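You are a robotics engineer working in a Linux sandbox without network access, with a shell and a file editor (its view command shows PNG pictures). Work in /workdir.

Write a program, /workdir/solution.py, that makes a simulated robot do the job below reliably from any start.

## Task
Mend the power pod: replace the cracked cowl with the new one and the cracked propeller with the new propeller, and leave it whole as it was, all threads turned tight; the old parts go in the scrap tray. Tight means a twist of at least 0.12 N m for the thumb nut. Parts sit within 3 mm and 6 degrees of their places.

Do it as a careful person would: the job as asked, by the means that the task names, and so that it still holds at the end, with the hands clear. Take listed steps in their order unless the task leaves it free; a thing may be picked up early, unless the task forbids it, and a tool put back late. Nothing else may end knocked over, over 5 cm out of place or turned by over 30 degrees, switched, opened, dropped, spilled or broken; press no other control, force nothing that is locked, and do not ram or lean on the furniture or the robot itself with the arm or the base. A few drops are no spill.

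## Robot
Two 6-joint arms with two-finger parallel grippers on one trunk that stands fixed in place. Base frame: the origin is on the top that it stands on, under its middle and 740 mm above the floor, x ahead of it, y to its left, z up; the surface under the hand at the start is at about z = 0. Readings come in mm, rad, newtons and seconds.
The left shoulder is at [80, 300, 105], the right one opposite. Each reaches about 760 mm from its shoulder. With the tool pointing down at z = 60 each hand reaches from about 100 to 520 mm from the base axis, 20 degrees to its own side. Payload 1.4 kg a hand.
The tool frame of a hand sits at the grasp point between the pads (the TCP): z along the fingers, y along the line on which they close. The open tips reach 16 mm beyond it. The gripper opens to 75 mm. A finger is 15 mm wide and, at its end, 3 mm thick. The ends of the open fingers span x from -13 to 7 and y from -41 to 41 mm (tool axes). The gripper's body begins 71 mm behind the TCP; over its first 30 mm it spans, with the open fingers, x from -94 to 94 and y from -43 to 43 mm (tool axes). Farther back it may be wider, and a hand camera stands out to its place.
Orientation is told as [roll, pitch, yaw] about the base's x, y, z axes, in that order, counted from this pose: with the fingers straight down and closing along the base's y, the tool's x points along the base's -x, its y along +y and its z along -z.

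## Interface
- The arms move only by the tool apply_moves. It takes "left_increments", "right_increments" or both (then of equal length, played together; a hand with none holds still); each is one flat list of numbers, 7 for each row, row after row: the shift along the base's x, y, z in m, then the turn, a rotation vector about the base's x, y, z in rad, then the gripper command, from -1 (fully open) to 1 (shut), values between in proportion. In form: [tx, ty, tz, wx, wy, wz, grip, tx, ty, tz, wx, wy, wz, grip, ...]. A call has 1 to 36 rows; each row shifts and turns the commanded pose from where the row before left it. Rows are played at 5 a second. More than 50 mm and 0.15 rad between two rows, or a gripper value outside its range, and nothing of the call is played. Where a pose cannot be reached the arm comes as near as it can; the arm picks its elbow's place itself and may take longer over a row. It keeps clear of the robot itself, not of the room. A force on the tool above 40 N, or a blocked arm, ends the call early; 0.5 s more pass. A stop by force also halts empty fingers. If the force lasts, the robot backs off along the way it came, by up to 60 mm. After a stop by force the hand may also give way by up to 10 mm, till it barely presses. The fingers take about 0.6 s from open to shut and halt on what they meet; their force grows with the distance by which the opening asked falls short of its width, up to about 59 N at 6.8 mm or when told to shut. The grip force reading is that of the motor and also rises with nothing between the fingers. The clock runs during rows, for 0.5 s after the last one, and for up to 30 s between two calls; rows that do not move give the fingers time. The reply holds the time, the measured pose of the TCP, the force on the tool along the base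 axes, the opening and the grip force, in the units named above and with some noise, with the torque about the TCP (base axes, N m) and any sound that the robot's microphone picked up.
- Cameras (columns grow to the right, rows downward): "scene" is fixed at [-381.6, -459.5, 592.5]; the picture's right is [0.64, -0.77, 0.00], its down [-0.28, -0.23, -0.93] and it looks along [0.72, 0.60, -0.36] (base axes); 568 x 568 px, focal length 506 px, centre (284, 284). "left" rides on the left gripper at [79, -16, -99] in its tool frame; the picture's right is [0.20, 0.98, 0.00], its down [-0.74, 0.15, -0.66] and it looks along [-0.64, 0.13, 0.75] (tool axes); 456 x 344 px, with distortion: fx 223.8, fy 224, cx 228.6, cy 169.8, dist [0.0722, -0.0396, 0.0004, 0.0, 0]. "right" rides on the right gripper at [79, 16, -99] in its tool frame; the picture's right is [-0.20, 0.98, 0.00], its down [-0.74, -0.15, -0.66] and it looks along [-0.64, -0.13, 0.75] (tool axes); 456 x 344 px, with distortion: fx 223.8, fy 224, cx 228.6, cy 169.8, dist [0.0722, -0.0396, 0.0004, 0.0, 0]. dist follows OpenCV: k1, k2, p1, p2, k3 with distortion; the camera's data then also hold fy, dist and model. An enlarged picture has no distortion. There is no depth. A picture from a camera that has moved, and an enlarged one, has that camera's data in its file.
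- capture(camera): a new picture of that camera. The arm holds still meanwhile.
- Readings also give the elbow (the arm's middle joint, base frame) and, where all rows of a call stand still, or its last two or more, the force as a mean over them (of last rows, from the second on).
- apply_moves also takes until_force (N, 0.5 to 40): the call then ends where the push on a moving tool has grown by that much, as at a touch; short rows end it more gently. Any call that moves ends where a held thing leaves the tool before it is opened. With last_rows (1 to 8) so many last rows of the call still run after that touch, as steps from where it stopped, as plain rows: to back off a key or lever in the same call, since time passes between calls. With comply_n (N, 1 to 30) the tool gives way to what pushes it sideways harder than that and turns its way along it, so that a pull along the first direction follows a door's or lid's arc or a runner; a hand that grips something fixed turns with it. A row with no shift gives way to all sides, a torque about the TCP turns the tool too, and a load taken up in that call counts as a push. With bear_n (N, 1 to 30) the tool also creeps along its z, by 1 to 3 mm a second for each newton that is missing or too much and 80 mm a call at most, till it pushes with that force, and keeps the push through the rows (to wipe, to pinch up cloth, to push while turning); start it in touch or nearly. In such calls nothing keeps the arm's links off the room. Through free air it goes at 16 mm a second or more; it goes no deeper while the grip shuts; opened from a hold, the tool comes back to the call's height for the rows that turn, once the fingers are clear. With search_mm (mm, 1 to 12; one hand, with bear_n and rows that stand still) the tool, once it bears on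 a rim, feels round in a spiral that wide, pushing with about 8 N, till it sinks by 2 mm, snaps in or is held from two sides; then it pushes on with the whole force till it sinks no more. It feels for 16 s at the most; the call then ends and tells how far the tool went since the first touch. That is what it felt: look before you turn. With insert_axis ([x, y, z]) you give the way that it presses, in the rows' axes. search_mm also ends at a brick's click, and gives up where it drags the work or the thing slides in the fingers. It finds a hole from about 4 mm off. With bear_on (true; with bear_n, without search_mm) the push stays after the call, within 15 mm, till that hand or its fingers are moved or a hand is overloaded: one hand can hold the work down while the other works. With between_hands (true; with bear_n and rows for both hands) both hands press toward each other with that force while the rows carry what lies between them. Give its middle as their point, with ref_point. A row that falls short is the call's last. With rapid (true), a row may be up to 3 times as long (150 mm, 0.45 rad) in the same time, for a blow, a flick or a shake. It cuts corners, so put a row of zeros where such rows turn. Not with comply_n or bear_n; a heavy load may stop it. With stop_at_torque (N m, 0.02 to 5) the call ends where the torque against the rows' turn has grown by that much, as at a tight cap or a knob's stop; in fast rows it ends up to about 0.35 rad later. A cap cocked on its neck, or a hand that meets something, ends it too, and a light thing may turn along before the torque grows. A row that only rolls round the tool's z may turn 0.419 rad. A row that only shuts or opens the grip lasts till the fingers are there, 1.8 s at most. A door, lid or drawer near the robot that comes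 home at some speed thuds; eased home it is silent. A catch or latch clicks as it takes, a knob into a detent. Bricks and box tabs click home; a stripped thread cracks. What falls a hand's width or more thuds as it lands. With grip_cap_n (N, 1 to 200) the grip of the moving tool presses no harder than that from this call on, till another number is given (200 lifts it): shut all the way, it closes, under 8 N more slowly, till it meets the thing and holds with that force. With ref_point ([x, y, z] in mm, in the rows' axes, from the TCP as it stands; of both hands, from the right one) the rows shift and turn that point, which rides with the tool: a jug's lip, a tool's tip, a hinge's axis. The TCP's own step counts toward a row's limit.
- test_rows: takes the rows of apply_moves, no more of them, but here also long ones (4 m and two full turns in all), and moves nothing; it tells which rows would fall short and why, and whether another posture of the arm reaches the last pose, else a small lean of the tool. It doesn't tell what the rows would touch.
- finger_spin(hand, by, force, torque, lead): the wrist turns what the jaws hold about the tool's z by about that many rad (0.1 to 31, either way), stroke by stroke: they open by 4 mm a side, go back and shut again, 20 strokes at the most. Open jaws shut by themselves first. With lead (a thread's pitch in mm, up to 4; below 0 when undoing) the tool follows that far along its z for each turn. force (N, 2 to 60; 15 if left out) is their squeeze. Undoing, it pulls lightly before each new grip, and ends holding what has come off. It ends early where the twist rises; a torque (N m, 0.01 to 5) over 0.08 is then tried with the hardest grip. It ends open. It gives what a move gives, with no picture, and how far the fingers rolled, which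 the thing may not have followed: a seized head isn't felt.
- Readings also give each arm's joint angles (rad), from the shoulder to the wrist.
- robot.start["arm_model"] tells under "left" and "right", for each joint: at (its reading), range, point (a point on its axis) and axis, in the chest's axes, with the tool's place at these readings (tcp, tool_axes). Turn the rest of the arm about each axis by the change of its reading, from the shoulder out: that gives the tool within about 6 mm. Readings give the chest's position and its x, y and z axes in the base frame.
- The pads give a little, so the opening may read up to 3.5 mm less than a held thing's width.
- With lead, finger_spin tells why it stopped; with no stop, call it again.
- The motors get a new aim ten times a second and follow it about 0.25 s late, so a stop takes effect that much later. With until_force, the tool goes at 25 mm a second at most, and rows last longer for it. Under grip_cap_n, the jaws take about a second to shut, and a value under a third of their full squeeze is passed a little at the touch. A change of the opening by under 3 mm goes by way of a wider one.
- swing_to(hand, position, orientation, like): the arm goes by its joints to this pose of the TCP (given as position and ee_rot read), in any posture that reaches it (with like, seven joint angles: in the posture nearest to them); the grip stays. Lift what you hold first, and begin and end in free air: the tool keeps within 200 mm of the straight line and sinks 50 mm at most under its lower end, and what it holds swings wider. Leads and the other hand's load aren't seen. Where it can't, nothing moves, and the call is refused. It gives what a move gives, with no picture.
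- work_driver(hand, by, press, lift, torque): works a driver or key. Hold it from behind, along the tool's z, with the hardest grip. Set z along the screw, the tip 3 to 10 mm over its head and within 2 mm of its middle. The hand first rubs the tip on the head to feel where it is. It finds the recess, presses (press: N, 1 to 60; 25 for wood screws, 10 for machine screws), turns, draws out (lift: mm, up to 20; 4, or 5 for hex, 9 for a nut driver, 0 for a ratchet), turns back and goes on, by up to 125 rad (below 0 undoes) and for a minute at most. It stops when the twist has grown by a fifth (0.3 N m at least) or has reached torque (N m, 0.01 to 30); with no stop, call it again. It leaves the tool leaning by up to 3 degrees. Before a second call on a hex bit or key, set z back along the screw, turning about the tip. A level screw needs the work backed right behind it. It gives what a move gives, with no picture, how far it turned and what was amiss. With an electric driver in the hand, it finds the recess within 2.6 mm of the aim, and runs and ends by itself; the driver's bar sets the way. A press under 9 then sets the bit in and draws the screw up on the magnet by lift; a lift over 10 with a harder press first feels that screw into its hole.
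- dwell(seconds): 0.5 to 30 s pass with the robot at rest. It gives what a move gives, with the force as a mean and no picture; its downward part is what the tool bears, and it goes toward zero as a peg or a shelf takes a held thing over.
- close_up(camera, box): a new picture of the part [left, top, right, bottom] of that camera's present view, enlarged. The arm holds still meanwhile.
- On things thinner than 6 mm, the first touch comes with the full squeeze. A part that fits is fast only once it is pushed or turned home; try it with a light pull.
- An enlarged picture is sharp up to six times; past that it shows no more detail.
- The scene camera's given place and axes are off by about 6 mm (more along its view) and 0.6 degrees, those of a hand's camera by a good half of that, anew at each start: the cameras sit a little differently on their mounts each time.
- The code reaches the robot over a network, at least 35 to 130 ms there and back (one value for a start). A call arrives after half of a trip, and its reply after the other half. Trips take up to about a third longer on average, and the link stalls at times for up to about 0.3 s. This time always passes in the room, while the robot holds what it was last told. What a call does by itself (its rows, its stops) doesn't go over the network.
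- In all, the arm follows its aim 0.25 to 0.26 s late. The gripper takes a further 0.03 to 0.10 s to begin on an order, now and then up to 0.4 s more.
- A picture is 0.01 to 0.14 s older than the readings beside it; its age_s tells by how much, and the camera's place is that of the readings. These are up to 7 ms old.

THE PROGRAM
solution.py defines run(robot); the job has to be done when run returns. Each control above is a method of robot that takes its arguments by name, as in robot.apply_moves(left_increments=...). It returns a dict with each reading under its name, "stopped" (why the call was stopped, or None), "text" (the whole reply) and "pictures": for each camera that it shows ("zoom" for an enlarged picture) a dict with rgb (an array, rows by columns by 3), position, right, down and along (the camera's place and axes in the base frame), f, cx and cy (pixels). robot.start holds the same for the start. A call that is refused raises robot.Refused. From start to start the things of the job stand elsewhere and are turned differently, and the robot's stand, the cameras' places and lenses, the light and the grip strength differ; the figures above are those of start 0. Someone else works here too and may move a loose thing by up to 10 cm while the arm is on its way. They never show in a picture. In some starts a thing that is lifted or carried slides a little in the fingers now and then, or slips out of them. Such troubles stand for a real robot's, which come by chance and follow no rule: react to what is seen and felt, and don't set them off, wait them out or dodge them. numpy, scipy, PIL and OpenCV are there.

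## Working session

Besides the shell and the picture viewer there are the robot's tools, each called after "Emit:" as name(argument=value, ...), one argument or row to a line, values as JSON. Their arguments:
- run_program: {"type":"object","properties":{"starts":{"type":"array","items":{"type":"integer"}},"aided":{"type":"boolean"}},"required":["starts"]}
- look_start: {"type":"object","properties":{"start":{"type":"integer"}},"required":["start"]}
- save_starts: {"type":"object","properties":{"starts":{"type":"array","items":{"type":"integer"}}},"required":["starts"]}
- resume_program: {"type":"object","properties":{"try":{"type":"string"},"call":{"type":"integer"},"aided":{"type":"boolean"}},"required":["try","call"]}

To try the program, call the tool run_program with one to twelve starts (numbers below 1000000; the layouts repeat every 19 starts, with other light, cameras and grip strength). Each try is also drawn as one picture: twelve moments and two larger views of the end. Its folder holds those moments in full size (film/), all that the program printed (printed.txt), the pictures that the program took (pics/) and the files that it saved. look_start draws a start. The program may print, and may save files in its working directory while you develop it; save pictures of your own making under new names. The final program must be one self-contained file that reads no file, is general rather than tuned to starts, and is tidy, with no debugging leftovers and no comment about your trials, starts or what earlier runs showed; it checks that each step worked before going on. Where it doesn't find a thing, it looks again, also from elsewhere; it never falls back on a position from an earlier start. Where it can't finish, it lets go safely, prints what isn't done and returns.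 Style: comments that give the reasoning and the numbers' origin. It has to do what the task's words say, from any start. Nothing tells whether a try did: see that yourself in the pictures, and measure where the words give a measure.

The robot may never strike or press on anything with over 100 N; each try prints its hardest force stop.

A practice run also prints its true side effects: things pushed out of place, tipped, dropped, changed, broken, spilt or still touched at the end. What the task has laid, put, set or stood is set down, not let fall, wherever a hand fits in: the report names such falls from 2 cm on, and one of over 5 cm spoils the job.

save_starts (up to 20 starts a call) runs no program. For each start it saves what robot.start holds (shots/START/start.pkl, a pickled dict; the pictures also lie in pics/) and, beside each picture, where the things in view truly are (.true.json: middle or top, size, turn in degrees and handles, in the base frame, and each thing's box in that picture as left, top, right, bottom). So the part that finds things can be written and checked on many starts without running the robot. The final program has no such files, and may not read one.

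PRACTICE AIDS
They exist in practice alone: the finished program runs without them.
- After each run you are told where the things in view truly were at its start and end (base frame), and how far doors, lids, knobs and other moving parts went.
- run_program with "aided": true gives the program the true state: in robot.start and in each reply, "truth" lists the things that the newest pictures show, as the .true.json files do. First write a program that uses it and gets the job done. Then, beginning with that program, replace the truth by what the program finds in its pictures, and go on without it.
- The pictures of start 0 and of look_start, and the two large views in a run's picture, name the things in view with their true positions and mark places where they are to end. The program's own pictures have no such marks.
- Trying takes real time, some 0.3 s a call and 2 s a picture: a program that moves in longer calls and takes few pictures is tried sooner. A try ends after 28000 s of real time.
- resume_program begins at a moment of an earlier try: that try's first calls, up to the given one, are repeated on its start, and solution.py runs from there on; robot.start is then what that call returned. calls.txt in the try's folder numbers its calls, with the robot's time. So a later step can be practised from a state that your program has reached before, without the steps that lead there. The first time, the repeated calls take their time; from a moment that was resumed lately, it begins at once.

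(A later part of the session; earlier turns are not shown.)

Emit:
run_program(
  starts=[5],
)

```text
start 5: the program ran to its end; ended at 114 s after 150 calls; force stops 0; side effects: none; picture: runs/003_start5/film.png
truly, at the start (base frame, mm): new cowl middle [229.0, 68.0, 26.0], turned -41.0 degrees; spinner backplate middle [317.0, 55.0, 95.0], turned -90.0 degrees; new propeller middle [232.0, 280.0, 20.0], turned -73.0 degrees; spinner cone middle [317.0, 55.0, 124.0], turned -90.0 degrees; cracked cowl middle [317.0, 55.0, 62.0], turned -90.0 degrees; cracked propeller middle [317.0, 55.0, 103.0], turned -90.0 degrees; black plug middle [384.0, -350.0, 6.0], turned -90.0 degrees; leaflet middle [532.0, 209.0, 133.0], turned -99.0 degrees; black plug middle [384.0, -410.0, 6.0], turned -90.0 degrees; scrap tray middle [261.0, -240.0, 15.0], turned -93.0 degrees; propeller rest middle [232.0, 280.0, 12.0], turned -73.0 degrees; black lead middle [263.0, -380.0, 3.0]; red plug middle [384.0, -465.0, 6.0], turned -90.0 degrees; red plug middle [384.0, -525.0, 6.0], turned -90.0 degrees; red lead middle [263.0, -495.0, 3.0]
truly, at the end (base frame, mm): new cowl middle [229.0, 68.0, 26.0], turned -41.0 degrees; spinner backplate middle [317.0, 55.0, 95.0], turned -90.0 degrees; new propeller middle [232.0, 280.0, 20.0], turned -73.0 degrees; spinner cone middle [317.0, 55.0, 124.0], turned -90.0 degrees; cracked cowl middle [317.0, 55.0, 62.0], turned -90.0 degrees; cracked propeller middle [317.0, 55.0, 103.0], turned -90.0 degrees; black plug middle [384.0, -350.0, 6.0], turned -90.0 degrees; black plug middle [384.0, -410.0, 6.0], turned -90.0 degrees; propeller rest middle [232.0, 280.0, 12.0], turned -73.0 degrees; leaflet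 middle [532.0, 209.0, 133.0], turned -99.0 degrees; scrap tray middle [261.0, -240.0, 15.0], turned -93.0 degrees; black lead middle [263.0, -380.0, 3.0]; red plug middle [384.0, -465.0, 6.0], turned -90.0 degrees; red plug middle [384.0, -525.0, 6.0], turned -90.0 degrees; red lead middle [263.0, -495.0, 3.0]
97, 0.0, 1.548, 1.283, 1.564, 0.009] None
ax4 1 100.6 [368.6, 296.9, 108.5] [-0.011, -0.009, 0.002] [-5.6, 0.0, -2.8] [0.003, 0.302, 0.0, 1.541, 1.29, 1.56, 0.007] None
ax4 1 101.4 [369.4, 296.6, 109.8] [-0.009, -0.005, 0.002] [-1.8, -0.5, -1.0] [0.005, 0.309, 0.0, 1.529, 1.3, 1.562, 0.007] None
ax4 1 102.2 [368.6, 296.5, 109.9] [-0.009, 0.007, 0.002] [-6.0, -0.2, -3.7] [0.005, 0.316, 0.0, 1.518, 1.312, 1.562, 0.007] None
ax5 1 103.0 [369.8, 296.7, 109.2] [-0.01, 0.007, 0.009] [5.5, -1.0, 1.1] [0.003, 0.323, 0.0, 1.515, 1.312, 1.56, 0.012] None
ax5 1 103.8 [369.6, 296.3, 109.1] [-0.009, 0.009, 0.012] [0.6, 0.1, -0.1] [0.003, 0.323, 0.0, 1.513, 1.314, 1.562, 0.017] None
ax5 1 104.5 [369.5, 295.9, 108.9] [-0.009, 0.011, 0.03] [1.9, -0.1, 0.8] [0.003, 0.323, 0.0, 1.515, 1.314, 1.562, 0.033] None
ax5 1 105.3 [369.3, 296.3, 108.8] [-0.009, 0.01, 0.031] [0.2, 0.2, 0.9] [0.002, 0.323, 0.0, 1.515, 1.314, 1.562, 0.033] None
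ax5 -1 106.1 [369.3, 296.0, 108.8] [-0.008, 0.01, 0.03] [0.8, 0.3, -0.6] [0.003, 0.323, 0.0, 1.515, 1.314, 1.562, 0.033] None
ax5 -1 106.8 [369.4, 295.9, 108.8] [-0.009, 0.011, 0.025] [-0.4, 0.0, -0.5] [0.003, 0.323, 0.0, 1.515, 1.314, 1.562, 0.03] None
ax5 -1 107.6 [369.3, 296.4, 108.8] [-0.009, 0.01, 0.014] [-1.7, 1.5, -0.6] [0.003, 0.323, 0.0, 1.515, 1.314, 1.562, 0.017] None
ax5 -1 108.3 [369.7, 297.0, 108.8] [-0.009, 0.009, 0.004] [-1.1, 0.3, 0.1] [0.003, 0.323, 0.0, 1.515, 1.314, 1.562, 0.007] None
ax5 -1 109.1 [369.1, 296.3, 108.8] [-0.009, 0.012, -0.007] [-6.4, 0.3, -2.8] [0.007, 0.325, 0.0, 1.515, 1.316, 1.562, 0.0] None
ax5 -1 109.9 [369.5, 296.8, 108.9] [-0.009, 0.01, -0.007] [-0.8, -0.2, -0.7] [0.005, 0.323, 0.0, 1.515, 1.314, 1.562, -0.002] None
ax5 -1 110.6 [369.6, 297.1, 108.9] [-0.009, 0.01, -0.023] [0.4, 0.7, 0.3] [0.007, 0.323, 0.0, 1.515, 1.314, 1.562, -0.017] None
ax5 -1 111.4 [369.5, 297.0, 108.9] [-0.009, 0.011, -0.035] [-0.1, -1.3, 0.7] [0.009, 0.323, 0.0, 1.515, 1.314, 1.562, -0.026] None
ax5 1 112.2 [369.3, 296.9, 108.8] [-0.009, 0.01, -0.033] [-2.7, -0.5, -0.5] [0.009, 0.323, 0.0, 1.515, 1.316, 1.562, -0.024] None
ax5 1 112.9 [369.4, 297.0, 108.9] [-0.009, 0.01, -0.026] [1.7, 0.6, -0.3] [0.007, 0.323, 0.0, 1.515, 1.314, 1.562, -0.017] None
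ax5 1 113.7 [369.3, 297.0, 108.7] [-0.009, 0.011, -0.012] [0.2, 1.3, 0.5] [0.005, 0.323, 0.0, 1.515, 1.314, 1.562, -0.007] None
ax5 1 114.4 [369.2, 297.0, 108.7] [-0.009, 0.01, -0.007] [0.5, 0.5, 1.1] [0.005, 0.323, 0.0, 1.515, 1.314, 1.562, -0.003] None
/workdir/runs/003_start5 True
```

```bash
cd /workdir; cat runs/003_start5/printed.txt | tr -d ',' 
```

```text
start 0.0 [399.4 296.5 109.0] [-0.007 0.012 0.0] [0.0 0.6 -0.3] [0.007 0.447 0.0 1.342 1.365 1.564 0.007] None
zero 0.7 [399.5 296.3 108.9] [-0.007 0.012 0.0] [0.7 0.0 -0.2] [0.007 0.447 0.0 1.342 1.363 1.564 0.007] None
zero 1.5 [399.5 296.3 108.9] [-0.007 0.012 0.0] [-0.7 0.0 -0.6] [0.007 0.447 0.0 1.342 1.363 1.564 0.007] None
zero 2.3 [399.5 296.3 108.9] [-0.007 0.012 0.0] [0.5 0.8 -0.8] [0.007 0.447 0.0 1.342 1.363 1.564 0.007] None
in 3.0 [369.6 296.8 108.5] [-0.007 0.018 0.002] [7.4 -0.6 3.0] [0.005 0.33 0.0 1.506 1.323 1.564 0.007] None
zero 3.8 [368.6 296.4 108.6] [-0.007 0.023 0.0] [2.1 1.1 1.0] [0.007 0.332 0.0 1.508 1.325 1.564 0.007] None
zero 4.5 [368.5 296.4 108.6] [-0.007 0.023 0.0] [1.4 -0.7 1.8] [0.007 0.332 0.0 1.508 1.325 1.564 0.007] None
ax0 1 5.3 [368.4 296.2 108.4] [-0.007 0.024 0.0] [-1.5 0.0 0.5] [0.007 0.332 0.0 1.508 1.325 1.564 0.007] None
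ax0 1 6.1 [371.5 296.1 110.0] [-0.007 0.014 0.0] [-1.9 -0.1 -0.8] [0.007 0.333 0.0 1.496 1.325 1.564 0.007] None
ax0 1 6.8 [374.1 296.1 109.6] [-0.007 0.012 0.0] [-2.3 1.1 -0.4] [0.007 0.342 0.0 1.485 1.325 1.564 0.007] None
ax0 1 7.6 [376.6 296.7 109.2] [-0.007 0.01 0.002] [1.7 0.0 0.7] [0.005 0.351 0.0 1.475 1.325 1.564 0.007] None
ax0 1 8.3 [378.8 296.4 109.2] [-0.007 0.007 0.0] [-2.5 -0.5 -1.7] [0.007 0.358 0.0 1.466 1.326 1.564 0.007] None
ax0 1 9.1 [381.8 296.2 109.3] [-0.007 0.007 0.0] [-3.4 -0.1 -0.6] [0.007 0.368 0.0 1.452 1.328 1.564 0.007] None
ax0 1 9.9 [383.0 296.3 108.7] [-0.007 0.007 0.0] [-3.7 0.5 -1.8] [0.007 0.375 0.0 1.445 1.33 1.564 0.007] None
ax0 1 10.6 [385.2 296.4 109.3] [-0.007 0.005 0.002] [-3.4 0.1 -1.6] [0.005 0.382 0.0 1.431 1.333 1.564 0.007] None
ax0 -1 11.4 [385.4 296.0 109.0] [-0.007 0.003 0.0] [6.8 0.3 2.2] [0.007 0.38 0.0 1.435 1.33 1.564 0.007] None
ax0 -1 12.2 [383.5 296.4 107.9] [-0.007 0.012 0.0] [2.4 -0.2 0.7] [0.007 0.38 0.0 1.44 1.333 1.564 0.007] None
ax0 -1 12.9 [381.2 295.7 107.1] [-0.007 0.017 0.0] [4.3 -0.1 1.4] [0.009 0.377 0.0 1.45 1.332 1.564 0.009] None
ax0 -1 13.7 [377.7 296.3 108.1] [-0.007 0.019 0.0] [2.7 -0.6 0.7] [0.007 0.365 0.0 1.463 1.333 1.564 0.007] None
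ax0 -1 14.4 [374.8 296.0 107.2] [-0.007 0.023 0.0] [3.9 0.3 0.8] [0.007 0.356 0.0 1.478 1.33 1.564 0.007] None
ax0 -1 15.2 [373.0 296.5 106.9] [-0.007 0.019 0.002] [8.6 -0.2 2.8] [0.007 0.346 0.0 1.494 1.323 1.564 0.007] None
ax0 -1 16.0 [370.0 296.2 108.1] [-0.007 0.021 0.0] [1.8 -0.4 1.4] [0.007 0.335 0.0 1.504 1.323 1.564 0.007] None
ax0 -1 16.7 [368.6 295.7 107.9] [-0.007 0.023 0.0] [2.6 0.5 1.5] [0.009 0.33 0.0 1.51 1.323 1.564 0.009] None
ax0 -1 17.5 [366.9 295.9 107.9] [-0.007 0.023 0.0] [3.2 0.3 1.0] [0.007 0.325 0.0 1.518 1.321 1.564 0.007] None
ax0 -1 18.2 [364.6 296.1 108.1] [-0.007 0.023 0.0] [4.1 0.1 1.6] [0.007 0.316 0.0 1.529 1.319 1.564 0.007] None
ax0 -1 19.0 [362.8 296.5 108.1] [-0.007 0.023 0.0] [5.4 -1.3 2.2] [0.007 0.307 0.0 1.539 1.316 1.564 0.007] None
ax0 -1 19.8 [361.0 295.8 108.1] [-0.007 0.023 0.0] [2.5 0.3 0.3] [0.009 0.302 0.0 1.548 1.314 1.564 0.009] None
ax0 -1 20.5 [358.3 295.2 107.7] [-0.007 0.024 -0.002] [6.3 0.9 1.1] [0.01 0.291 0.0 1.562 1.311 1.564 0.009] None
ax0 -1 21.3 [356.8 296.0 107.4] [-0.007 0.023 0.0] [2.8 0.7 0.3] [0.009 0.286 0.0 1.573 1.307 1.564 0.007] None
ax0 -1 22.1 [355.0 296.0 107.8] [-0.007 0.023 0.0] [2.1 0.0 0.7] [0.009 0.278 0.0 1.58 1.306 1.564 0.009] None
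ax0 -1 22.8 [352.8 296.1 108.3] [-0.007 0.023 0.0] [3.1 -0.5 0.7] [0.009 0.269 0.0 1.59 1.306 1.564 0.009] None
ax0 1 23.6 [353.2 296.2 107.7] [-0.007 0.021 0.0] [-1.5 0.0 -0.9] [0.007 0.271 0.0 1.59 1.304 1.564 0.009] None
ax0 1 24.3 [355.4 296.2 109.4] [-0.007 0.014 0.0] [-2.1 -0.6 -1.3] [0.009 0.272 0.0 1.58 1.304 1.564 0.009] None
ax0 1 25.1 [358.1 296.3 109.6] [-0.007 0.012 0.0] [-3.6 -0.6 -1.0] [0.007 0.279 0.0 1.569 1.306 1.564 0.007] None
ax0 1 25.9 [360.2 296.6 109.2] [-0.007 0.01 0.001] [-3.9 -0.4 -1.1] [0.005 0.286 0.0 1.56 1.304 1.564 0.007] None
ax0 1 26.6 [363.6 296.3 109.3] [-0.007 0.007 0.0] [-2.2 0.1 -1.7] [0.007 0.297 0.0 1.546 1.306 1.564 0.009] None
ax0 1 27.4 [365.4 296.1 109.5] [-0.007 0.007 0.0] [-2.3 -0.1 -1.0] [0.007 0.302 0.0 1.538 1.307 1.564 0.009] None
ax0 1 28.1 [366.9 295.7 109.7] [-0.007 0.005 0.0] [-3.2 -0.6 -1.2] [0.009 0.309 0.0 1.531 1.309 1.564 0.009] None
ax0 1 28.9 [369.5 296.3 110.0] [-0.007 0.005 0.0] [-2.0 -0.2 -0.5] [0.007 0.318 0.0 1.517 1.312 1.564 0.007] None
ax1 1 29.7 [369.7 297.6 109.4] [-0.007 0.005 0.002] [-1.7 -0.9 -0.5] [0.003 0.319 0.0 1.517 1.311 1.564 0.005] None
ax1 1 30.5 [370.2 300.2 109.8] [-0.007 0.005 0.004] [2.1 -0.9 1.4] [-0.005 0.321 0.0 1.513 1.312 1.564 -0.002] None
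ax1 1 31.3 [370.0 301.3 109.3] [-0.007 0.007 0.004] [-0.5 0.0 -0.3] [-0.007 0.321 0.0 1.513 1.312 1.564 -0.005] None
ax1 1 32.0 [369.7 303.4 109.7] [-0.007 0.007 0.002] [-2.2 -0.6 -1.3] [-0.014 0.321 0.0 1.513 1.314 1.564 -0.012] None
ax1 1 32.8 [370.0 305.7 109.4] [-0.007 0.007 0.002] [-1.8 -0.1 -0.7] [-0.019 0.321 0.0 1.513 1.314 1.564 -0.017] None
ax1 1 33.5 [370.0 308.3 109.6] [-0.007 0.007 0.002] [-1.0 0.6 -0.8] [-0.028 0.321 0.0 1.513 1.314 1.564 -0.024] None
ax1 1 34.3 [369.8 309.9 109.5] [-0.007 0.007 0.004] [-0.2 -0.3 0.6] [-0.031 0.321 0.0 1.513 1.314 1.564 -0.028] None
ax1 1 35.1 [369.9 311.0 109.6] [-0.007 0.007 0.004] [-1.1 -0.2 0.1] [-0.035 0.321 0.0 1.513 1.314 1.564 -0.031] None
ax1 -1 35.8 [369.6 310.5 109.7] [-0.007 0.007 0.002] [-1.2 -1.2 -0.4] [-0.033 0.321 0.0 1.513 1.314 1.564 -0.031] None
ax1 -1 36.6 [369.7 309.0 109.8] [-0.007 0.007 0.0] [-1.6 0.9 -0.2] [-0.028 0.321 0.0 1.511 1.316 1.564 -0.028] None
ax1 -1 37.4 [369.8 307.1 109.5] [-0.007 0.007 -0.001] [-1.7 -0.3 -0.4] [-0.023 0.321 0.0 1.513 1.314 1.564 -0.024] None
ax1 -1 38.1 [369.8 304.6 109.8] [-0.007 0.009 -0.001] [-3.3 1.3 -1.2] [-0.016 0.323 0.0 1.511 1.316 1.564 -0.017] None
ax1 -1 38.9 [370.0 302.6 109.6] [-0.007 0.007 -0.001] [-0.3 0.3 -0.4] [-0.01 0.321 0.0 1.513 1.314 1.564 -0.014] None
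ax1 -1 39.6 [370.0 300.4 109.5] [-0.007 0.007 -0.001] [-0.5 0.4 1.0] [-0.005 0.321 0.0 1.511 1.314 1.564 -0.007] None
ax1 -1 40.4 [370.0 299.3 109.9] [-0.007 0.007 -0.001] [1.0 0.9 1.0] [-0.002 0.321 0.0 1.511 1.314 1.564 -0.003] None
ax1 -1 41.1 [370.3 296.7 109.7] [-0.007 0.005 0.0] [3.8 2.0 1.7] [0.005 0.321 0.0 1.511 1.312 1.564 0.005] None
ax1 -1 41.9 [370.0 295.1 109.7] [-0.007 0.007 -0.002] [-1.4 -0.5 0.5] [0.01 0.323 0.0 1.511 1.314 1.564 0.009] None
ax1 -1 42.7 [370.1 293.1 109.3] [-0.007 0.007 -0.002] [-0.1 -0.6 0.8] [0.016 0.323 0.0 1.511 1.314 1.564 0.014] None
ax1 -1 43.4 [370.0 290.7 109.6] [-0.007 0.007 -0.002] [0.4 0.3 0.0] [0.023 0.323 0.0 1.511 1.314 1.564 0.021] None
ax1 -1 44.2 [369.8 288.9 109.7] [-0.007 0.007 -0.002] [-1.7 1.3 -0.2] [0.028 0.323 0.0 1.511 1.314 1.564 0.026] None
ax1 -1 45.0 [369.8 286.7 109.6] [-0.007 0.007 -0.002] [-0.2 1.2 -0.1] [0.033 0.323 0.0 1.511 1.314 1.562 0.033] None
ax1 -1 45.7 [369.8 285.1 109.6] [-0.007 0.009 -0.002] [-1.2 0.3 -0.5] [0.038 0.323 0.0 1.511 1.314 1.562 0.038] None
ax1 -1 46.5 [369.7 283.0 109.6] [-0.007 0.007 -0.002] [-1.3 0.1 0.9] [0.045 0.323 0.0 1.511 1.314 1.562 0.044] None
ax1 -1 47.2 [369.6 280.9 109.8] [-0.007 0.007 -0.002] [-1.7 1.2 -0.4] [0.051 0.323 0.0 1.511 1.314 1.562 0.049] None
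ax1 1 48.0 [369.7 281.7 109.5] [-0.007 0.007 0.0] [-0.7 0.2 0.4] [0.049 0.323 0.0 1.511 1.314 1.562 0.047] None
ax1 1 48.8 [369.4 283.9 110.0] [-0.007 0.009 0.002] [-2.0 -1.2 -3.9] [0.042 0.321 0.0 1.511 1.318 1.562 0.044] None
ax1 1 49.5 [370.0 284.9 109.7] [-0.007 0.007 0.002] [0.1 -0.3 -0.1] [0.038 0.323 0.0 1.511 1.314 1.562 0.042] None
ax1 1 50.3 [369.9 287.8 109.6] [-0.007 0.007 0.003] [-0.3 0.6 -0.3] [0.031 0.323 0.0 1.511 1.314 1.564 0.033] None
ax1 1 51.0 [369.9 289.1 109.5] [-0.007 0.007 0.003] [0.8 0.0 -1.1] [0.026 0.323 0.0 1.511 1.314 1.564 0.03] None
ax1 1 51.8 [369.8 291.4 109.7] [-0.007 0.009 0.003] [0.4 -0.7 -0.1] [0.021 0.323 0.0 1.511 1.316 1.564 0.024] None
ax1 1 52.5 [370.3 292.5 109.9] [-0.007 0.005 0.002] [5.7 -0.7 2.0] [0.017 0.321 0.0 1.511 1.314 1.564 0.019] None
ax1 1 53.3 [370.3 295.4 109.3] [-0.007 0.007 0.002] [-1.5 -0.1 -0.1] [0.009 0.323 0.0 1.511 1.314 1.564 0.01] None
ax2 1 54.1 [368.9 295.4 110.0] [-0.007 0.01 0.002] [-1.0 -0.8 -3.3] [0.009 0.321 0.0 1.511 1.319 1.564 0.01] None
ax2 1 54.8 [368.7 295.0 111.4] [-0.007 0.014 0.002] [-3.4 -0.3 -2.5] [0.01 0.323 0.0 1.506 1.326 1.564 0.012] None
ax2 1 55.6 [369.7 295.4 114.7] [-0.007 0.008 0.002] [-6.9 -0.8 -3.3] [0.009 0.323 0.0 1.492 1.335 1.564 0.01] None
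ax2 1 56.4 [369.8 295.1 116.4] [-0.007 0.008 0.0] [-6.9 -0.3 -4.2] [0.01 0.323 0.0 1.485 1.344 1.564 0.01] None
ax2 1 57.1 [369.8 295.8 118.0] [-0.007 0.008 0.002] [-1.1 0.3 -1.5] [0.009 0.321 0.0 1.48 1.349 1.564 0.01] None
ax2 1 57.9 [369.6 295.8 120.2] [-0.007 0.008 0.002] [-1.5 -0.3 -0.4] [0.007 0.321 0.0 1.471 1.358 1.564 0.009] None
ax2 1 58.6 [369.4 296.0 122.4] [-0.007 0.01 0.002] [-2.8 -0.2 -1.3] [0.007 0.321 0.0 1.463 1.367 1.564 0.009] None
ax2 1 59.4 [369.2 295.7 123.7] [-0.007 0.01 0.002] [-1.7 -0.4 -0.9] [0.009 0.321 0.0 1.457 1.372 1.564 0.01] None
ax2 -1 60.2 [369.5 295.9 123.7] [-0.007 0.008 0.002] [0.1 -0.7 -0.3] [0.007 0.321 0.0 1.457 1.37 1.564 0.009] None
ax2 -1 60.9 [369.4 295.9 122.9] [-0.007 0.008 0.002] [3.6 0.0 2.0] [0.007 0.321 0.0 1.461 1.367 1.564 0.009] None
ax2 -1 61.7 [368.6 295.6 120.0] [-0.007 0.014 0.002] [0.3 0.0 1.3] [0.009 0.323 0.0 1.473 1.36 1.564 0.01] None
ax2 -1 62.5 [368.7 295.5 118.7] [-0.007 0.012 0.002] [0.2 -0.4 1.1] [0.009 0.323 0.0 1.478 1.354 1.564 0.009] None
ax2 -1 63.2 [368.8 295.8 116.6] [-0.007 0.012 0.002] [0.3 0.0 1.0] [0.009 0.323 0.0 1.485 1.347 1.564 0.009] None
ax2 -1 64.0 [368.4 295.9 114.4] [-0.007 0.014 0.002] [0.7 0.2 0.3] [0.009 0.323 0.0 1.494 1.339 1.564 0.009] None
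ax2 -1 64.7 [368.6 295.8 112.9] [-0.007 0.014 0.002] [4.1 -0.2 1.7] [0.007 0.323 0.0 1.501 1.332 1.564 0.009] None
ax2 -1 65.5 [368.3 295.9 110.3] [-0.007 0.014 0.002] [1.5 -0.6 1.0] [0.009 0.323 0.0 1.511 1.323 1.564 0.01] None
ax2 -1 66.2 [368.9 295.7 108.9] [-0.007 0.012 0.0] [0.5 -0.3 -0.1] [0.009 0.323 0.0 1.515 1.316 1.564 0.01] None
ax2 -1 67.0 [369.0 295.1 106.6] [-0.007 0.012 0.0] [5.6 -0.2 2.7] [0.01 0.323 0.0 1.524 1.306 1.564 0.01] None
ax2 -1 67.8 [368.4 295.8 104.7] [-0.007 0.014 0.002] [0.6 0.0 2.1] [0.009 0.323 0.0 1.532 1.3 1.564 0.009] None
ax2 -1 68.5 [368.4 296.1 103.0] [-0.007 0.014 0.002] [0.4 0.2 0.2] [0.007 0.323 0.0 1.538 1.293 1.564 0.009] None
ax2 -1 69.3 [369.1 296.1 101.2] [-0.007 0.011 0.002] [1.7 1.0 0.5] [0.007 0.323 0.0 1.545 1.285 1.564 0.009] None
ax2 -1 70.1 [368.2 295.6 98.6] [-0.007 0.014 0.002] [0.3 0.1 0.4] [0.009 0.323 0.0 1.555 1.276 1.564 0.01] None
ax2 -1 70.8 [368.9 295.4 97.3] [-0.007 0.011 0.0] [0.1 -0.1 0.6] [0.009 0.325 0.0 1.559 1.271 1.564 0.01] None
ax2 -1 71.6 [368.5 295.3 93.9] [-0.007 0.011 0.0] [4.9 -0.4 2.5] [0.01 0.323 0.0 1.573 1.257 1.564 0.009] None
ax2 1 72.3 [367.7 296.2 93.8] [-0.007 0.014 0.002] [-1.8 -0.5 -1.0] [0.007 0.323 0.0 1.573 1.258 1.564 0.009] None
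ax2 1 73.1 [368.6 296.0 95.1] [-0.007 0.012 0.002] [-2.3 -0.7 -1.2] [0.009 0.323 0.0 1.567 1.262 1.564 0.009] None
ax2 1 73.9 [369.4 296.1 97.8] [-0.007 0.009 0.002] [-1.4 -0.6 -0.8] [0.007 0.323 0.0 1.557 1.269 1.564 0.009] None
ax2 1 74.7 [369.0 296.2 99.2] [-0.007 0.01 0.002] [-1.6 -0.4 -0.9] [0.007 0.323 0.0 1.553 1.276 1.564 0.009] None
ax2 1 75.4 [369.3 296.0 101.8] [-0.007 0.01 0.002] [-1.2 -0.1 -0.4] [0.007 0.323 0.0 1.543 1.286 1.564 0.009] None
ax2 1 76.2 [369.2 296.4 103.8] [-0.007 0.009 0.002] [0.6 -0.8 0.0] [0.007 0.323 0.0 1.534 1.293 1.564 0.009] None
ax2 1 76.9 [369.8 296.4 106.0] [-0.007 0.01 0.002] [-2.4 -0.3 -1.6] [0.007 0.323 0.0 1.525 1.304 1.564 0.009] None
ax2 1 77.7 [369.8 295.8 107.4] [-0.007 0.009 0.002] [-1.1 -0.1 -1.3] [0.007 0.323 0.0 1.52 1.307 1.564 0.009] None
ax3 1 78.5 [369.9 295.7 108.1] [-0.003 0.01 0.0] [-2.0 1.5 -1.4] [0.01 0.325 0.0 1.515 1.312 1.567 0.01] None
ax3 1 79.2 [369.7 296.3 108.3] [0.007 0.01 -0.002] [-5.6 0.7 -1.8] [0.014 0.325 0.0 1.517 1.312 1.578 0.012] None
ax3 1 80.0 [369.8 295.9 108.3] [0.021 0.01 -0.003] [-1.8 -0.1 -0.5] [0.021 0.325 0.0 1.515 1.312 1.592 0.017] None
ax3 1 80.8 [369.6 297.0 108.6] [0.028 0.011 0.003] [-6.9 -0.8 -3.0] [0.021 0.325 0.0 1.513 1.316 1.599 0.024] None
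ax3 -1 81.6 [369.9 295.8 108.7] [0.026 0.009 0.002] [0.5 0.4 0.3] [0.023 0.325 0.0 1.513 1.312 1.597 0.026] None
ax3 -1 82.4 [369.8 295.9 108.6] [0.017 0.009 0.004] [-0.7 -0.2 0.0] [0.019 0.325 0.0 1.513 1.314 1.587 0.021] None
ax3 -1 83.1 [369.8 295.9 108.6] [0.009 0.011 0.004] [-0.5 -1.0 -0.2] [0.016 0.325 0.0 1.513 1.312 1.58 0.019] None
ax3 -1 83.9 [369.9 295.4 108.7] [0.002 0.008 0.005] [1.4 -0.1 -0.1] [0.012 0.325 0.0 1.513 1.312 1.573 0.017] None
ax3 -1 84.6 [369.6 296.0 108.6] [-0.012 0.01 -0.002] [-4.0 0.1 -1.2] [0.005 0.325 0.0 1.513 1.314 1.559 0.003] None
ax3 -1 85.4 [370.2 295.4 108.7] [-0.019 0.007 0.0] [2.6 0.1 1.7] [0.003 0.323 0.0 1.515 1.311 1.552 0.003] None
ax3 -1 86.2 [370.2 295.3 108.8] [-0.035 0.008 0.005] [1.5 -0.5 -0.2] [-0.003 0.323 0.0 1.515 1.312 1.536 0.002] None
ax3 -1 86.9 [370.1 295.5 108.8] [-0.042 0.007 -0.002] [6.0 -0.4 2.0] [-0.007 0.323 0.0 1.515 1.312 1.529 -0.009] None
ax3 1 87.7 [370.1 295.0 109.0] [-0.04 0.007 -0.002] [6.3 -0.2 2.3] [-0.005 0.323 0.0 1.515 1.312 1.531 -0.007] None
ax3 1 88.5 [369.6 295.4 108.7] [-0.037 0.01 -0.004] [-0.5 0.4 -0.4] [-0.005 0.325 0.0 1.515 1.314 1.534 -0.007] None
ax3 1 89.2 [369.1 296.5 108.6] [-0.024 0.014 0.004] [-5.1 0.5 -2.1] [-0.002 0.325 0.0 1.515 1.316 1.546 0.002] None
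ax3 1 90.0 [369.1 297.0 108.5] [-0.012 0.014 0.0] [-6.9 0.0 -3.7] [0.002 0.325 0.0 1.515 1.316 1.559 0.002] None
ax4 1 90.7 [369.3 296.6 108.6] [-0.012 0.014 0.0] [-2.4 0.6 -0.7] [0.003 0.325 0.0 1.515 1.316 1.559 0.003] None
ax4 1 91.5 [368.4 297.1 108.5] [-0.011 0.023 0.0] [-5.6 1.0 -1.8] [0.003 0.33 0.0 1.508 1.325 1.56 0.003] None
ax4 1 92.3 [369.6 297.0 109.1] [-0.009 0.037 0.0] [-3.3 0.6 -1.1] [0.005 0.349 0.0 1.484 1.346 1.562 0.003] None
ax4 1 93.0 [369.3 296.9 109.0] [-0.01 0.044 0.0] [-0.7 0.0 -1.0] [0.003 0.354 0.0 1.48 1.351 1.56 0.003] None
ax4 -1 93.8 [369.3 297.2 108.8] [-0.01 0.044 0.0] [-4.5 -0.1 -1.3] [0.003 0.354 0.0 1.48 1.351 1.56 0.003] None
ax4 -1 94.5 [369.1 297.3 107.9] [-0.009 0.042 0.0] [1.5 0.8 0.3] [0.003 0.353 0.0 1.485 1.346 1.562 0.003] None
ax4 -1 95.3 [369.0 296.2 107.8] [-0.007 0.033 -0.002] [3.1 0.2 0.5] [0.007 0.344 0.0 1.496 1.337 1.564 0.007] None
ax4 -1 96.1 [368.9 296.5 107.9] [-0.007 0.021 0.0] [2.8 0.4 0.4] [0.007 0.33 0.0 1.51 1.321 1.564 0.007] None
ax4 -1 96.8 [369.6 297.0 107.7] [-0.009 0.008 0.002] [9.0 0.2 2.5] [0.003 0.321 0.0 1.52 1.309 1.562 0.007] None
ax4 -1 97.6 [369.3 296.6 107.5] [-0.009 0.0 0.002] [7.2 -0.4 1.7] [0.005 0.312 0.0 1.531 1.299 1.562 0.007] None
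ax4 -1 98.4 [369.3 297.1 107.6] [-0.009 -0.009 0.003] [6.8 0.9 1.4] [0.003 0.304 0.0 1.541 1.288 1.562 0.007] None
ax4 -1 99.1 [369.4 296.5 107.5] [-0.009 -0.018 0.002] [3.8 0.8 1.9] [0.005 0.295 0.0 1.55 1.278 1.562 0.007] None
ax4 1 99.9 [368.8 296.1 107.8] [-0.007 -0.014 0.0] [-1.8 0.6 -0.4] [0.007 0.297 0.0 1.548 1.283 1.564 0.009] None
ax4 1 100.6 [368.6 296.9 108.5] [-0.011 -0.009 0.002] [-5.6 0.0 -2.8] [0.003 0.302 0.0 1.541 1.29 1.56 0.007] None
ax4 1 101.4 [369.4 296.6 109.8] [-0.009 -0.005 0.002] [-1.8 -0.5 -1.0] [0.005 0.309 0.0 1.529 1.3 1.562 0.007] None
ax4 1 102.2 [368.6 296.5 109.9] [-0.009 0.007 0.002] [-6.0 -0.2 -3.7] [0.005 0.316 0.0 1.518 1.312 1.562 0.007] None
ax5 1 103.0 [369.8 296.7 109.2] [-0.01 0.007 0.009] [5.5 -1.0 1.1] [0.003 0.323 0.0 1.515 1.312 1.56 0.012] None
ax5 1 103.8 [369.6 296.3 109.1] [-0.009 0.009 0.012] [0.6 0.1 -0.1] [0.003 0.323 0.0 1.513 1.314 1.562 0.017] None
ax5 1 104.5 [369.5 295.9 108.9] [-0.009 0.011 0.03] [1.9 -0.1 0.8] [0.003 0.323 0.0 1.515 1.314 1.562 0.033] None
ax5 1 105.3 [369.3 296.3 108.8] [-0.009 0.01 0.031] [0.2 0.2 0.9] [0.002 0.323 0.0 1.515 1.314 1.562 0.033] None
ax5 -1 106.1 [369.3 296.0 108.8] [-0.008 0.01 0.03] [0.8 0.3 -0.6] [0.003 0.323 0.0 1.515 1.314 1.562 0.033] None
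ax5 -1 106.8 [369.4 295.9 108.8] [-0.009 0.011 0.025] [-0.4 0.0 -0.5] [0.003 0.323 0.0 1.515 1.314 1.562 0.03] None
ax5 -1 107.6 [369.3 296.4 108.8] [-0.009 0.01 0.014] [-1.7 1.5 -0.6] [0.003 0.323 0.0 1.515 1.314 1.562 0.017] None
ax5 -1 108.3 [369.7 297.0 108.8] [-0.009 0.009 0.004] [-1.1 0.3 0.1] [0.003 0.323 0.0 1.515 1.314 1.562 0.007] None
ax5 -1 109.1 [369.1 296.3 108.8] [-0.009 0.012 -0.007] [-6.4 0.3 -2.8] [0.007 0.325 0.0 1.515 1.316 1.562 0.0] None
ax5 -1 109.9 [369.5 296.8 108.9] [-0.009 0.01 -0.007] [-0.8 -0.2 -0.7] [0.005 0.323 0.0 1.515 1.314 1.562 -0.002] None
ax5 -1 110.6 [369.6 297.1 108.9] [-0.009 0.01 -0.023] [0.4 0.7 0.3] [0.007 0.323 0.0 1.515 1.314 1.562 -0.017] None
ax5 -1 111.4 [369.5 297.0 108.9] [-0.009 0.011 -0.035] [-0.1 -1.3 0.7] [0.009 0.323 0.0 1.515 1.314 1.562 -0.026] None
ax5 1 112.2 [369.3 296.9 108.8] [-0.009 0.01 -0.033] [-2.7 -0.5 -0.5] [0.009 0.323 0.0 1.515 1.316 1.562 -0.024] None
ax5 1 112.9 [369.4 297.0 108.9] [-0.009 0.01 -0.026] [1.7 0.6 -0.3] [0.007 0.323 0.0 1.515 1.314 1.562 -0.017] None
ax5 1 113.7 [369.3 297.0 108.7] [-0.009 0.011 -0.012] [0.2 1.3 0.5] [0.005 0.323 0.0 1.515 1.314 1.562 -0.007] None
ax5 1 114.4 [369.2 297.0 108.7] [-0.009 0.01 -0.007] [0.5 0.5 1.1] [0.005 0.323 0.0 1.515 1.314 1.562 -0.003] None
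/workdir/runs/003_start5 True
```

```bash
cd /workdir/dev; cat > xlib.py <<'EOF'
# exploration helpers (development only)
import numpy as np, pickle, os, json
from scipy.spatial.transform import Rotation as Rot
np.set_printoptions(precision=2,suppress=True,linewidth=200)
R0=np.diag([-1.,1,-1])
def ori(yaw=0,lean=0,az=0):
    """yaw about own axis (deg), then lean outward by lean deg toward azimuth az"""
    a=np.radians(az)
    return Rot.from_rotvec(np.radians(lean)*np.array([np.sin(a),-np.cos(a),0])).as_matrix()@Rot.from_euler('z',yaw,degrees=True).as_matrix()@R0
class X:
    def __init__(s,robot,side='left',grip=-1):
        s.rb=robot; s.side=side; s.r=robot.start; s.g=grip; s.log=[]; s.n=0
    @property
    def p(s): return np.array(s.r[s.side+'_position'])
    @property
    def R(s): return Rot.from_euler('xyz',s.r[s.side+'_ee_rot']).as_matrix()@R0
    def show(s,tag=''):
        r=s.r;h=s.side
        extra={k:v for k,v in r.items() if k not in('text','pictures','truth','time_s','stopped','arm_model') and not k.startswith(('left_','right_','chest')) and 'joints allow' not in k}
        print(tag,r['time_s'],r[h+'_position'],np.degrees(r[h+'_ee_rot']).round(1),'F',r[h+'_force'],'T',r[h+'_torque'],'gap',r[h+'_finger_gap'],r[h+'_gripper_force'],r['stopped'] or '',extra or '')
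    def rows(s,rows,tag='rows',**kw):
        flat=[]
        for r in rows:
            if len(r)==7: s.g=r[6]
            flat+=[r[0]/1000,r[1]/1000,r[2]/1000,r[3],r[4],r[5],s.g]
        s.r=s.rb.apply_moves(**{s.side+'_increments':[float(x) for x in flat]},**kw)
        if tag: s.show(tag)
        return s.r
    def by(s,d=(0,0,0),w=(0,0,0),step=25,tag='by',**kw):
        d=np.array(d,float);w=np.array(w,float)
        n=int(max(1,np.ceil(np.linalg.norm(d)/step),np.ceil(np.linalg.norm(w)/0.12)))
        return s.rows([np.r_[d,w]/n]*n,tag,**kw)
    def go(s,p,R=None,step=25,tag='go',**kw):
        w=np.zeros(3) if R is None else Rot.from_matrix(R@s.R.T).as_rotvec()
        return s.by(np.array(p)-s.p,w,step,tag,**kw)
    def grip(s,gap,n=1,**kw):
        return s.rows([[0,0,0,0,0,0,1-2*gap/75]]*n,'grip',**kw)
    def cap(s,cam=None,box=None,tag=''):
        cam=cam or s.side
        r=s.rb.capture(camera=cam) if box is None else s.rb.close_up(camera=cam,box=[float(b) for b in box])
        pic=list(r['pictures'].values())[0]
        s.log.append(dict(tag=tag,cam=cam,box=box,pic=pic,p=s.p,R=s.R,q=s.r[s.side+'_joint angles'],gap=s.r[s.side+'_finger_gap'],truth=r.get('truth')))
        s.last=r
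        return pic
    def truth(s,names=None):
        for t in s.last.get('truth') or []:
            if 'plug' in t['name'] or 'lead' in t['name'] or t['name'] in('leaflet','scrap'): continue
            if names is None or any(n in t['name'] for n in names): print('   ',t['name'],t.get('centre'),t.get('size'),'yaw',t.get('yaw'),'tilt',t.get('tilt'),t.get('foot_top_z'))
    def scene_at(s,P,half=60,tag='scene'):
        if not hasattr(s,'sc'): s.sc=s.cap('scene')
        c=s.sc; d=np.array(P)-c['position']; z=d@c['along']
        u=c['cx']+c['f']*(d@c['right'])/z; v=c['cy']+c['f']*(d@c['down'])/z; h=half*c['f']/z
        return s.cap('scene',[u-h,v-h,u+h,v+h],tag)
    def save(s):
        pickle.dump(s.log,open('log.pkl','wb'))
EOF
cat > mont.py <<'EOF'
import sys,glob
from PIL import Image,ImageDraw
def mont(fs,out,cols=3,scale=1):
    ims=[Image.open(f).convert('RGB') if isinstance(f,str) else Image.fromarray(f) for f in fs]
    ims=[i.resize((int(i.width*scale),int(i.height*scale)),Image.LANCZOS) for i in ims] if scale!=1 else ims
    w=max(i.width for i in ims);h=max(i.height for i in ims)
    W=Image.new('RGB',(w*min(cols,len(ims)),h*((len(ims)+cols-1)//cols)))
    for k,(i,f) in enumerate(zip(ims,fs)):
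        ImageDraw.Draw(i).text((3,3),f.split('/')[-1][:-4] if isinstance(f,str) else str(k),fill=(0,255,255)); W.paste(i,((k%cols)*w,(k//cols)*h))
    W.save(out)
if __name__=='__main__':
    cols=int(sys.argv[1]); scale=float(sys.argv[2]); mont(sys.argv[3:],'/tmp/m.png',cols,scale)
EOF
cd ..; cat > solution.py <<'EOF'
import sys; sys.path.insert(0,'/workdir/dev')
from xlib import *
def run(robot):
    x=X(robot)
    x.go([400,300,175],ori(0,15))
    x.cap()
    x.go([330,300,220],ori(0,15))
    x.cap()
    x.go([260,300,170],ori(0,0)); x.cap()
    x.cap(box=[140,60,360,260]); x.truth()
    x.go([220,300,100],ori(0,0)); x.cap()
    x.cap(box=[140,100,360,300])
    x.go([220,300,100],ori(0,25)); x.cap()
    x.cap(box=[140,60,360,260])
    x.cap(box=[130,100,330,250])
    x.grip(30); x.cap(box=[130,100,330,250])
    x.grip(0); x.cap(box=[130,100,330,250]); x.cap()
    x.scene_at(x.p+[0,0,30],80)
    x.save()
EOF
```

```text
(no output)
```

Emit:
run_program(
  starts=[1],
  aided=true,
)

```text
start 1: the program ran to its end; ended at 11 s after 21 calls; force stops 0; side effects: none; picture: runs/004_start1/film.png
truly, at the start (base frame, mm): new cowl middle [417.0, 441.0, 26.0], turned -155.0 degrees; spinner backplate middle [367.0, 305.0, 95.0], turned -90.0 degrees; new propeller middle [253.0, 534.0, 20.0], turned -77.0 degrees; spinner cone middle [367.0, 305.0, 124.0], turned -90.0 degrees; cracked cowl middle [367.0, 305.0, 62.0], turned -90.0 degrees; cracked propeller middle [367.0, 305.0, 103.0], turned -90.0 degrees; scrap top [483.0, 133.0, 4.0], turned -98.0 degrees; red plug middle [434.0, -275.0, 6.0], turned -90.0 degrees; orange plug middle [430.0, -330.0, 6.0], turned -90.0 degrees; red plug middle [434.0, -215.0, 6.0], turned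 -90.0 degrees; red lead middle [313.0, -245.0, 3.0]; black plug middle [434.0, -160.0, 6.0], turned -90.0 degrees; scrap tray middle [483.0, 133.0, 15.0], turned -98.0 degrees; black lead middle [313.0, -130.0, 3.0]; black plug middle [434.0, -100.0, 6.0], turned -90.0 degrees; leaflet middle [657.0, 460.0, 133.0], turned -93.0 degrees
truly, at the end (base frame, mm): new cowl middle [417.0, 441.0, 26.0], turned -155.0 degrees; spinner backplate middle [367.0, 305.0, 95.0], turned -90.0 degrees; new propeller middle [253.0, 534.0, 20.0], turned -77.0 degrees; spinner cone middle [367.0, 305.0, 124.0], turned -90.0 degrees; cracked cowl middle [367.0, 305.0, 62.0], turned -90.0 degrees; cracked propeller middle [367.0, 305.0, 103.0], turned -90.0 degrees; scrap top [483.0, 133.0, 4.0], turned -98.0 degrees; red plug middle [434.0, -275.0, 6.0], turned -90.0 degrees; orange plug middle [430.0, -330.0, 6.0], turned -90.0 degrees; red plug middle [434.0, -215.0, 6.0], turned -90.0 degrees; red lead middle [313.0, -245.0, 3.0]; black plug middle [434.0, -160.0, 6.0], turned -90.0 degrees; black lead middle [313.0, -130.0, 3.0]; black plug middle [434.0, -100.0, 6.0], turned -90.0 degrees; propeller rest middle [253.0, 534.0, 12.0], turned -77.0 degrees; wiring chart middle [699.0, -435.0, 173.0], turned -90.0 degrees
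go 1.2 [399.9, 297.3, 175.2] [ -0.1 -14.5  -0.2] F [2.7, -0.6, 1.0] T [-0.09, 0.05, 0.01] gap 74.8 0.1  
go 2.7 [333.3, 302.0, 219.5] [  0.2 -15.8  -0.1] F [0.9, -0.3, -0.6] T [-0.02, -0.09, -0.03] gap 74.8 0.0  
go 4.2 [259.1, 299.9, 169.9] [ 0.1 -0.1  0.2] F [2.9, 0.2, 2.8] T [-0.02, 0.03, -0.01] gap 74.8 0.0  
    new cowl [417.0, 441.0, 26.0] [57.0, 57.0, 51.0] yaw -155.0 tilt 0 [0.0, 51.0]
    spinner backplate [367.0, 305.0, 95.0] [46.0, 46.0, 8.0] yaw -90.0 tilt 0 [91.0, 99.0]
    new propeller [253.0, 534.0, 20.0] [196.0, 19.0, 9.0] yaw -77.0 tilt 0 [15.0, 24.0]
    spinner cone [367.0, 305.0, 124.0] [45.0, 46.0, 50.0] yaw -90.0 tilt 0 [99.0, 149.0]
    cracked cowl [367.0, 305.0, 62.0] [57.0, 57.0, 51.0] yaw -90.0 tilt 0 [36.0, 87.0]
    cracked propeller [367.0, 305.0, 103.0] [196.0, 19.0, 9.0] yaw -90.0 tilt 0 [99.0, 108.0]
    propeller rest [253.0, 534.0, 12.0] [120.0, 32.0, 23.0] yaw -77.0 tilt 0 [0.0, 23.0]
    wiring chart [699.0, -435.0, 173.0] [420.0, 148.0, 347.0] yaw -90.0 tilt 0 [0.0, 347.0]
go 5.8 [216.7, 299.7, 100.8] [0.  0.4 0.2] F [3.4, -0.3, 1.5] T [0.02, 0.09, -0.01] gap 74.8 0.1  
go 7.4 [219.5, 301.0, 99.9] [ -0.2 -18.3   0. ] F [1.2, -1.4, 0.5] T [0.01, 0.03, 0.05] gap 74.8 0.1  {'left hand out of reach, approached as far as the arm can': "row 4 (row 4: the arm would meet the robot's body; short by 2.0 mm and 0.105 rad)"}
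grip 9.0 [219.4, 300.5, 98.8] [ -0.1 -18.6   0. ] F [-0.3, 0.8, 0.4] T [-0.02, -0.03, 0.0] gap 30.1 0.2  
grip 10.1 [219.4, 300.5, 98.8] [ -0.1 -18.6   0. ] F [0.7, -0.1, -0.1] T [-0.01, -0.02, 0.0] gap 0.0 41.2
```

```bash
cd /workdir; python3 dev/mont.py 4 1 $(ls runs/004_start1/pics/*.png | grep -v 000_ | grep -v scene)
```

```text
(no output)
```

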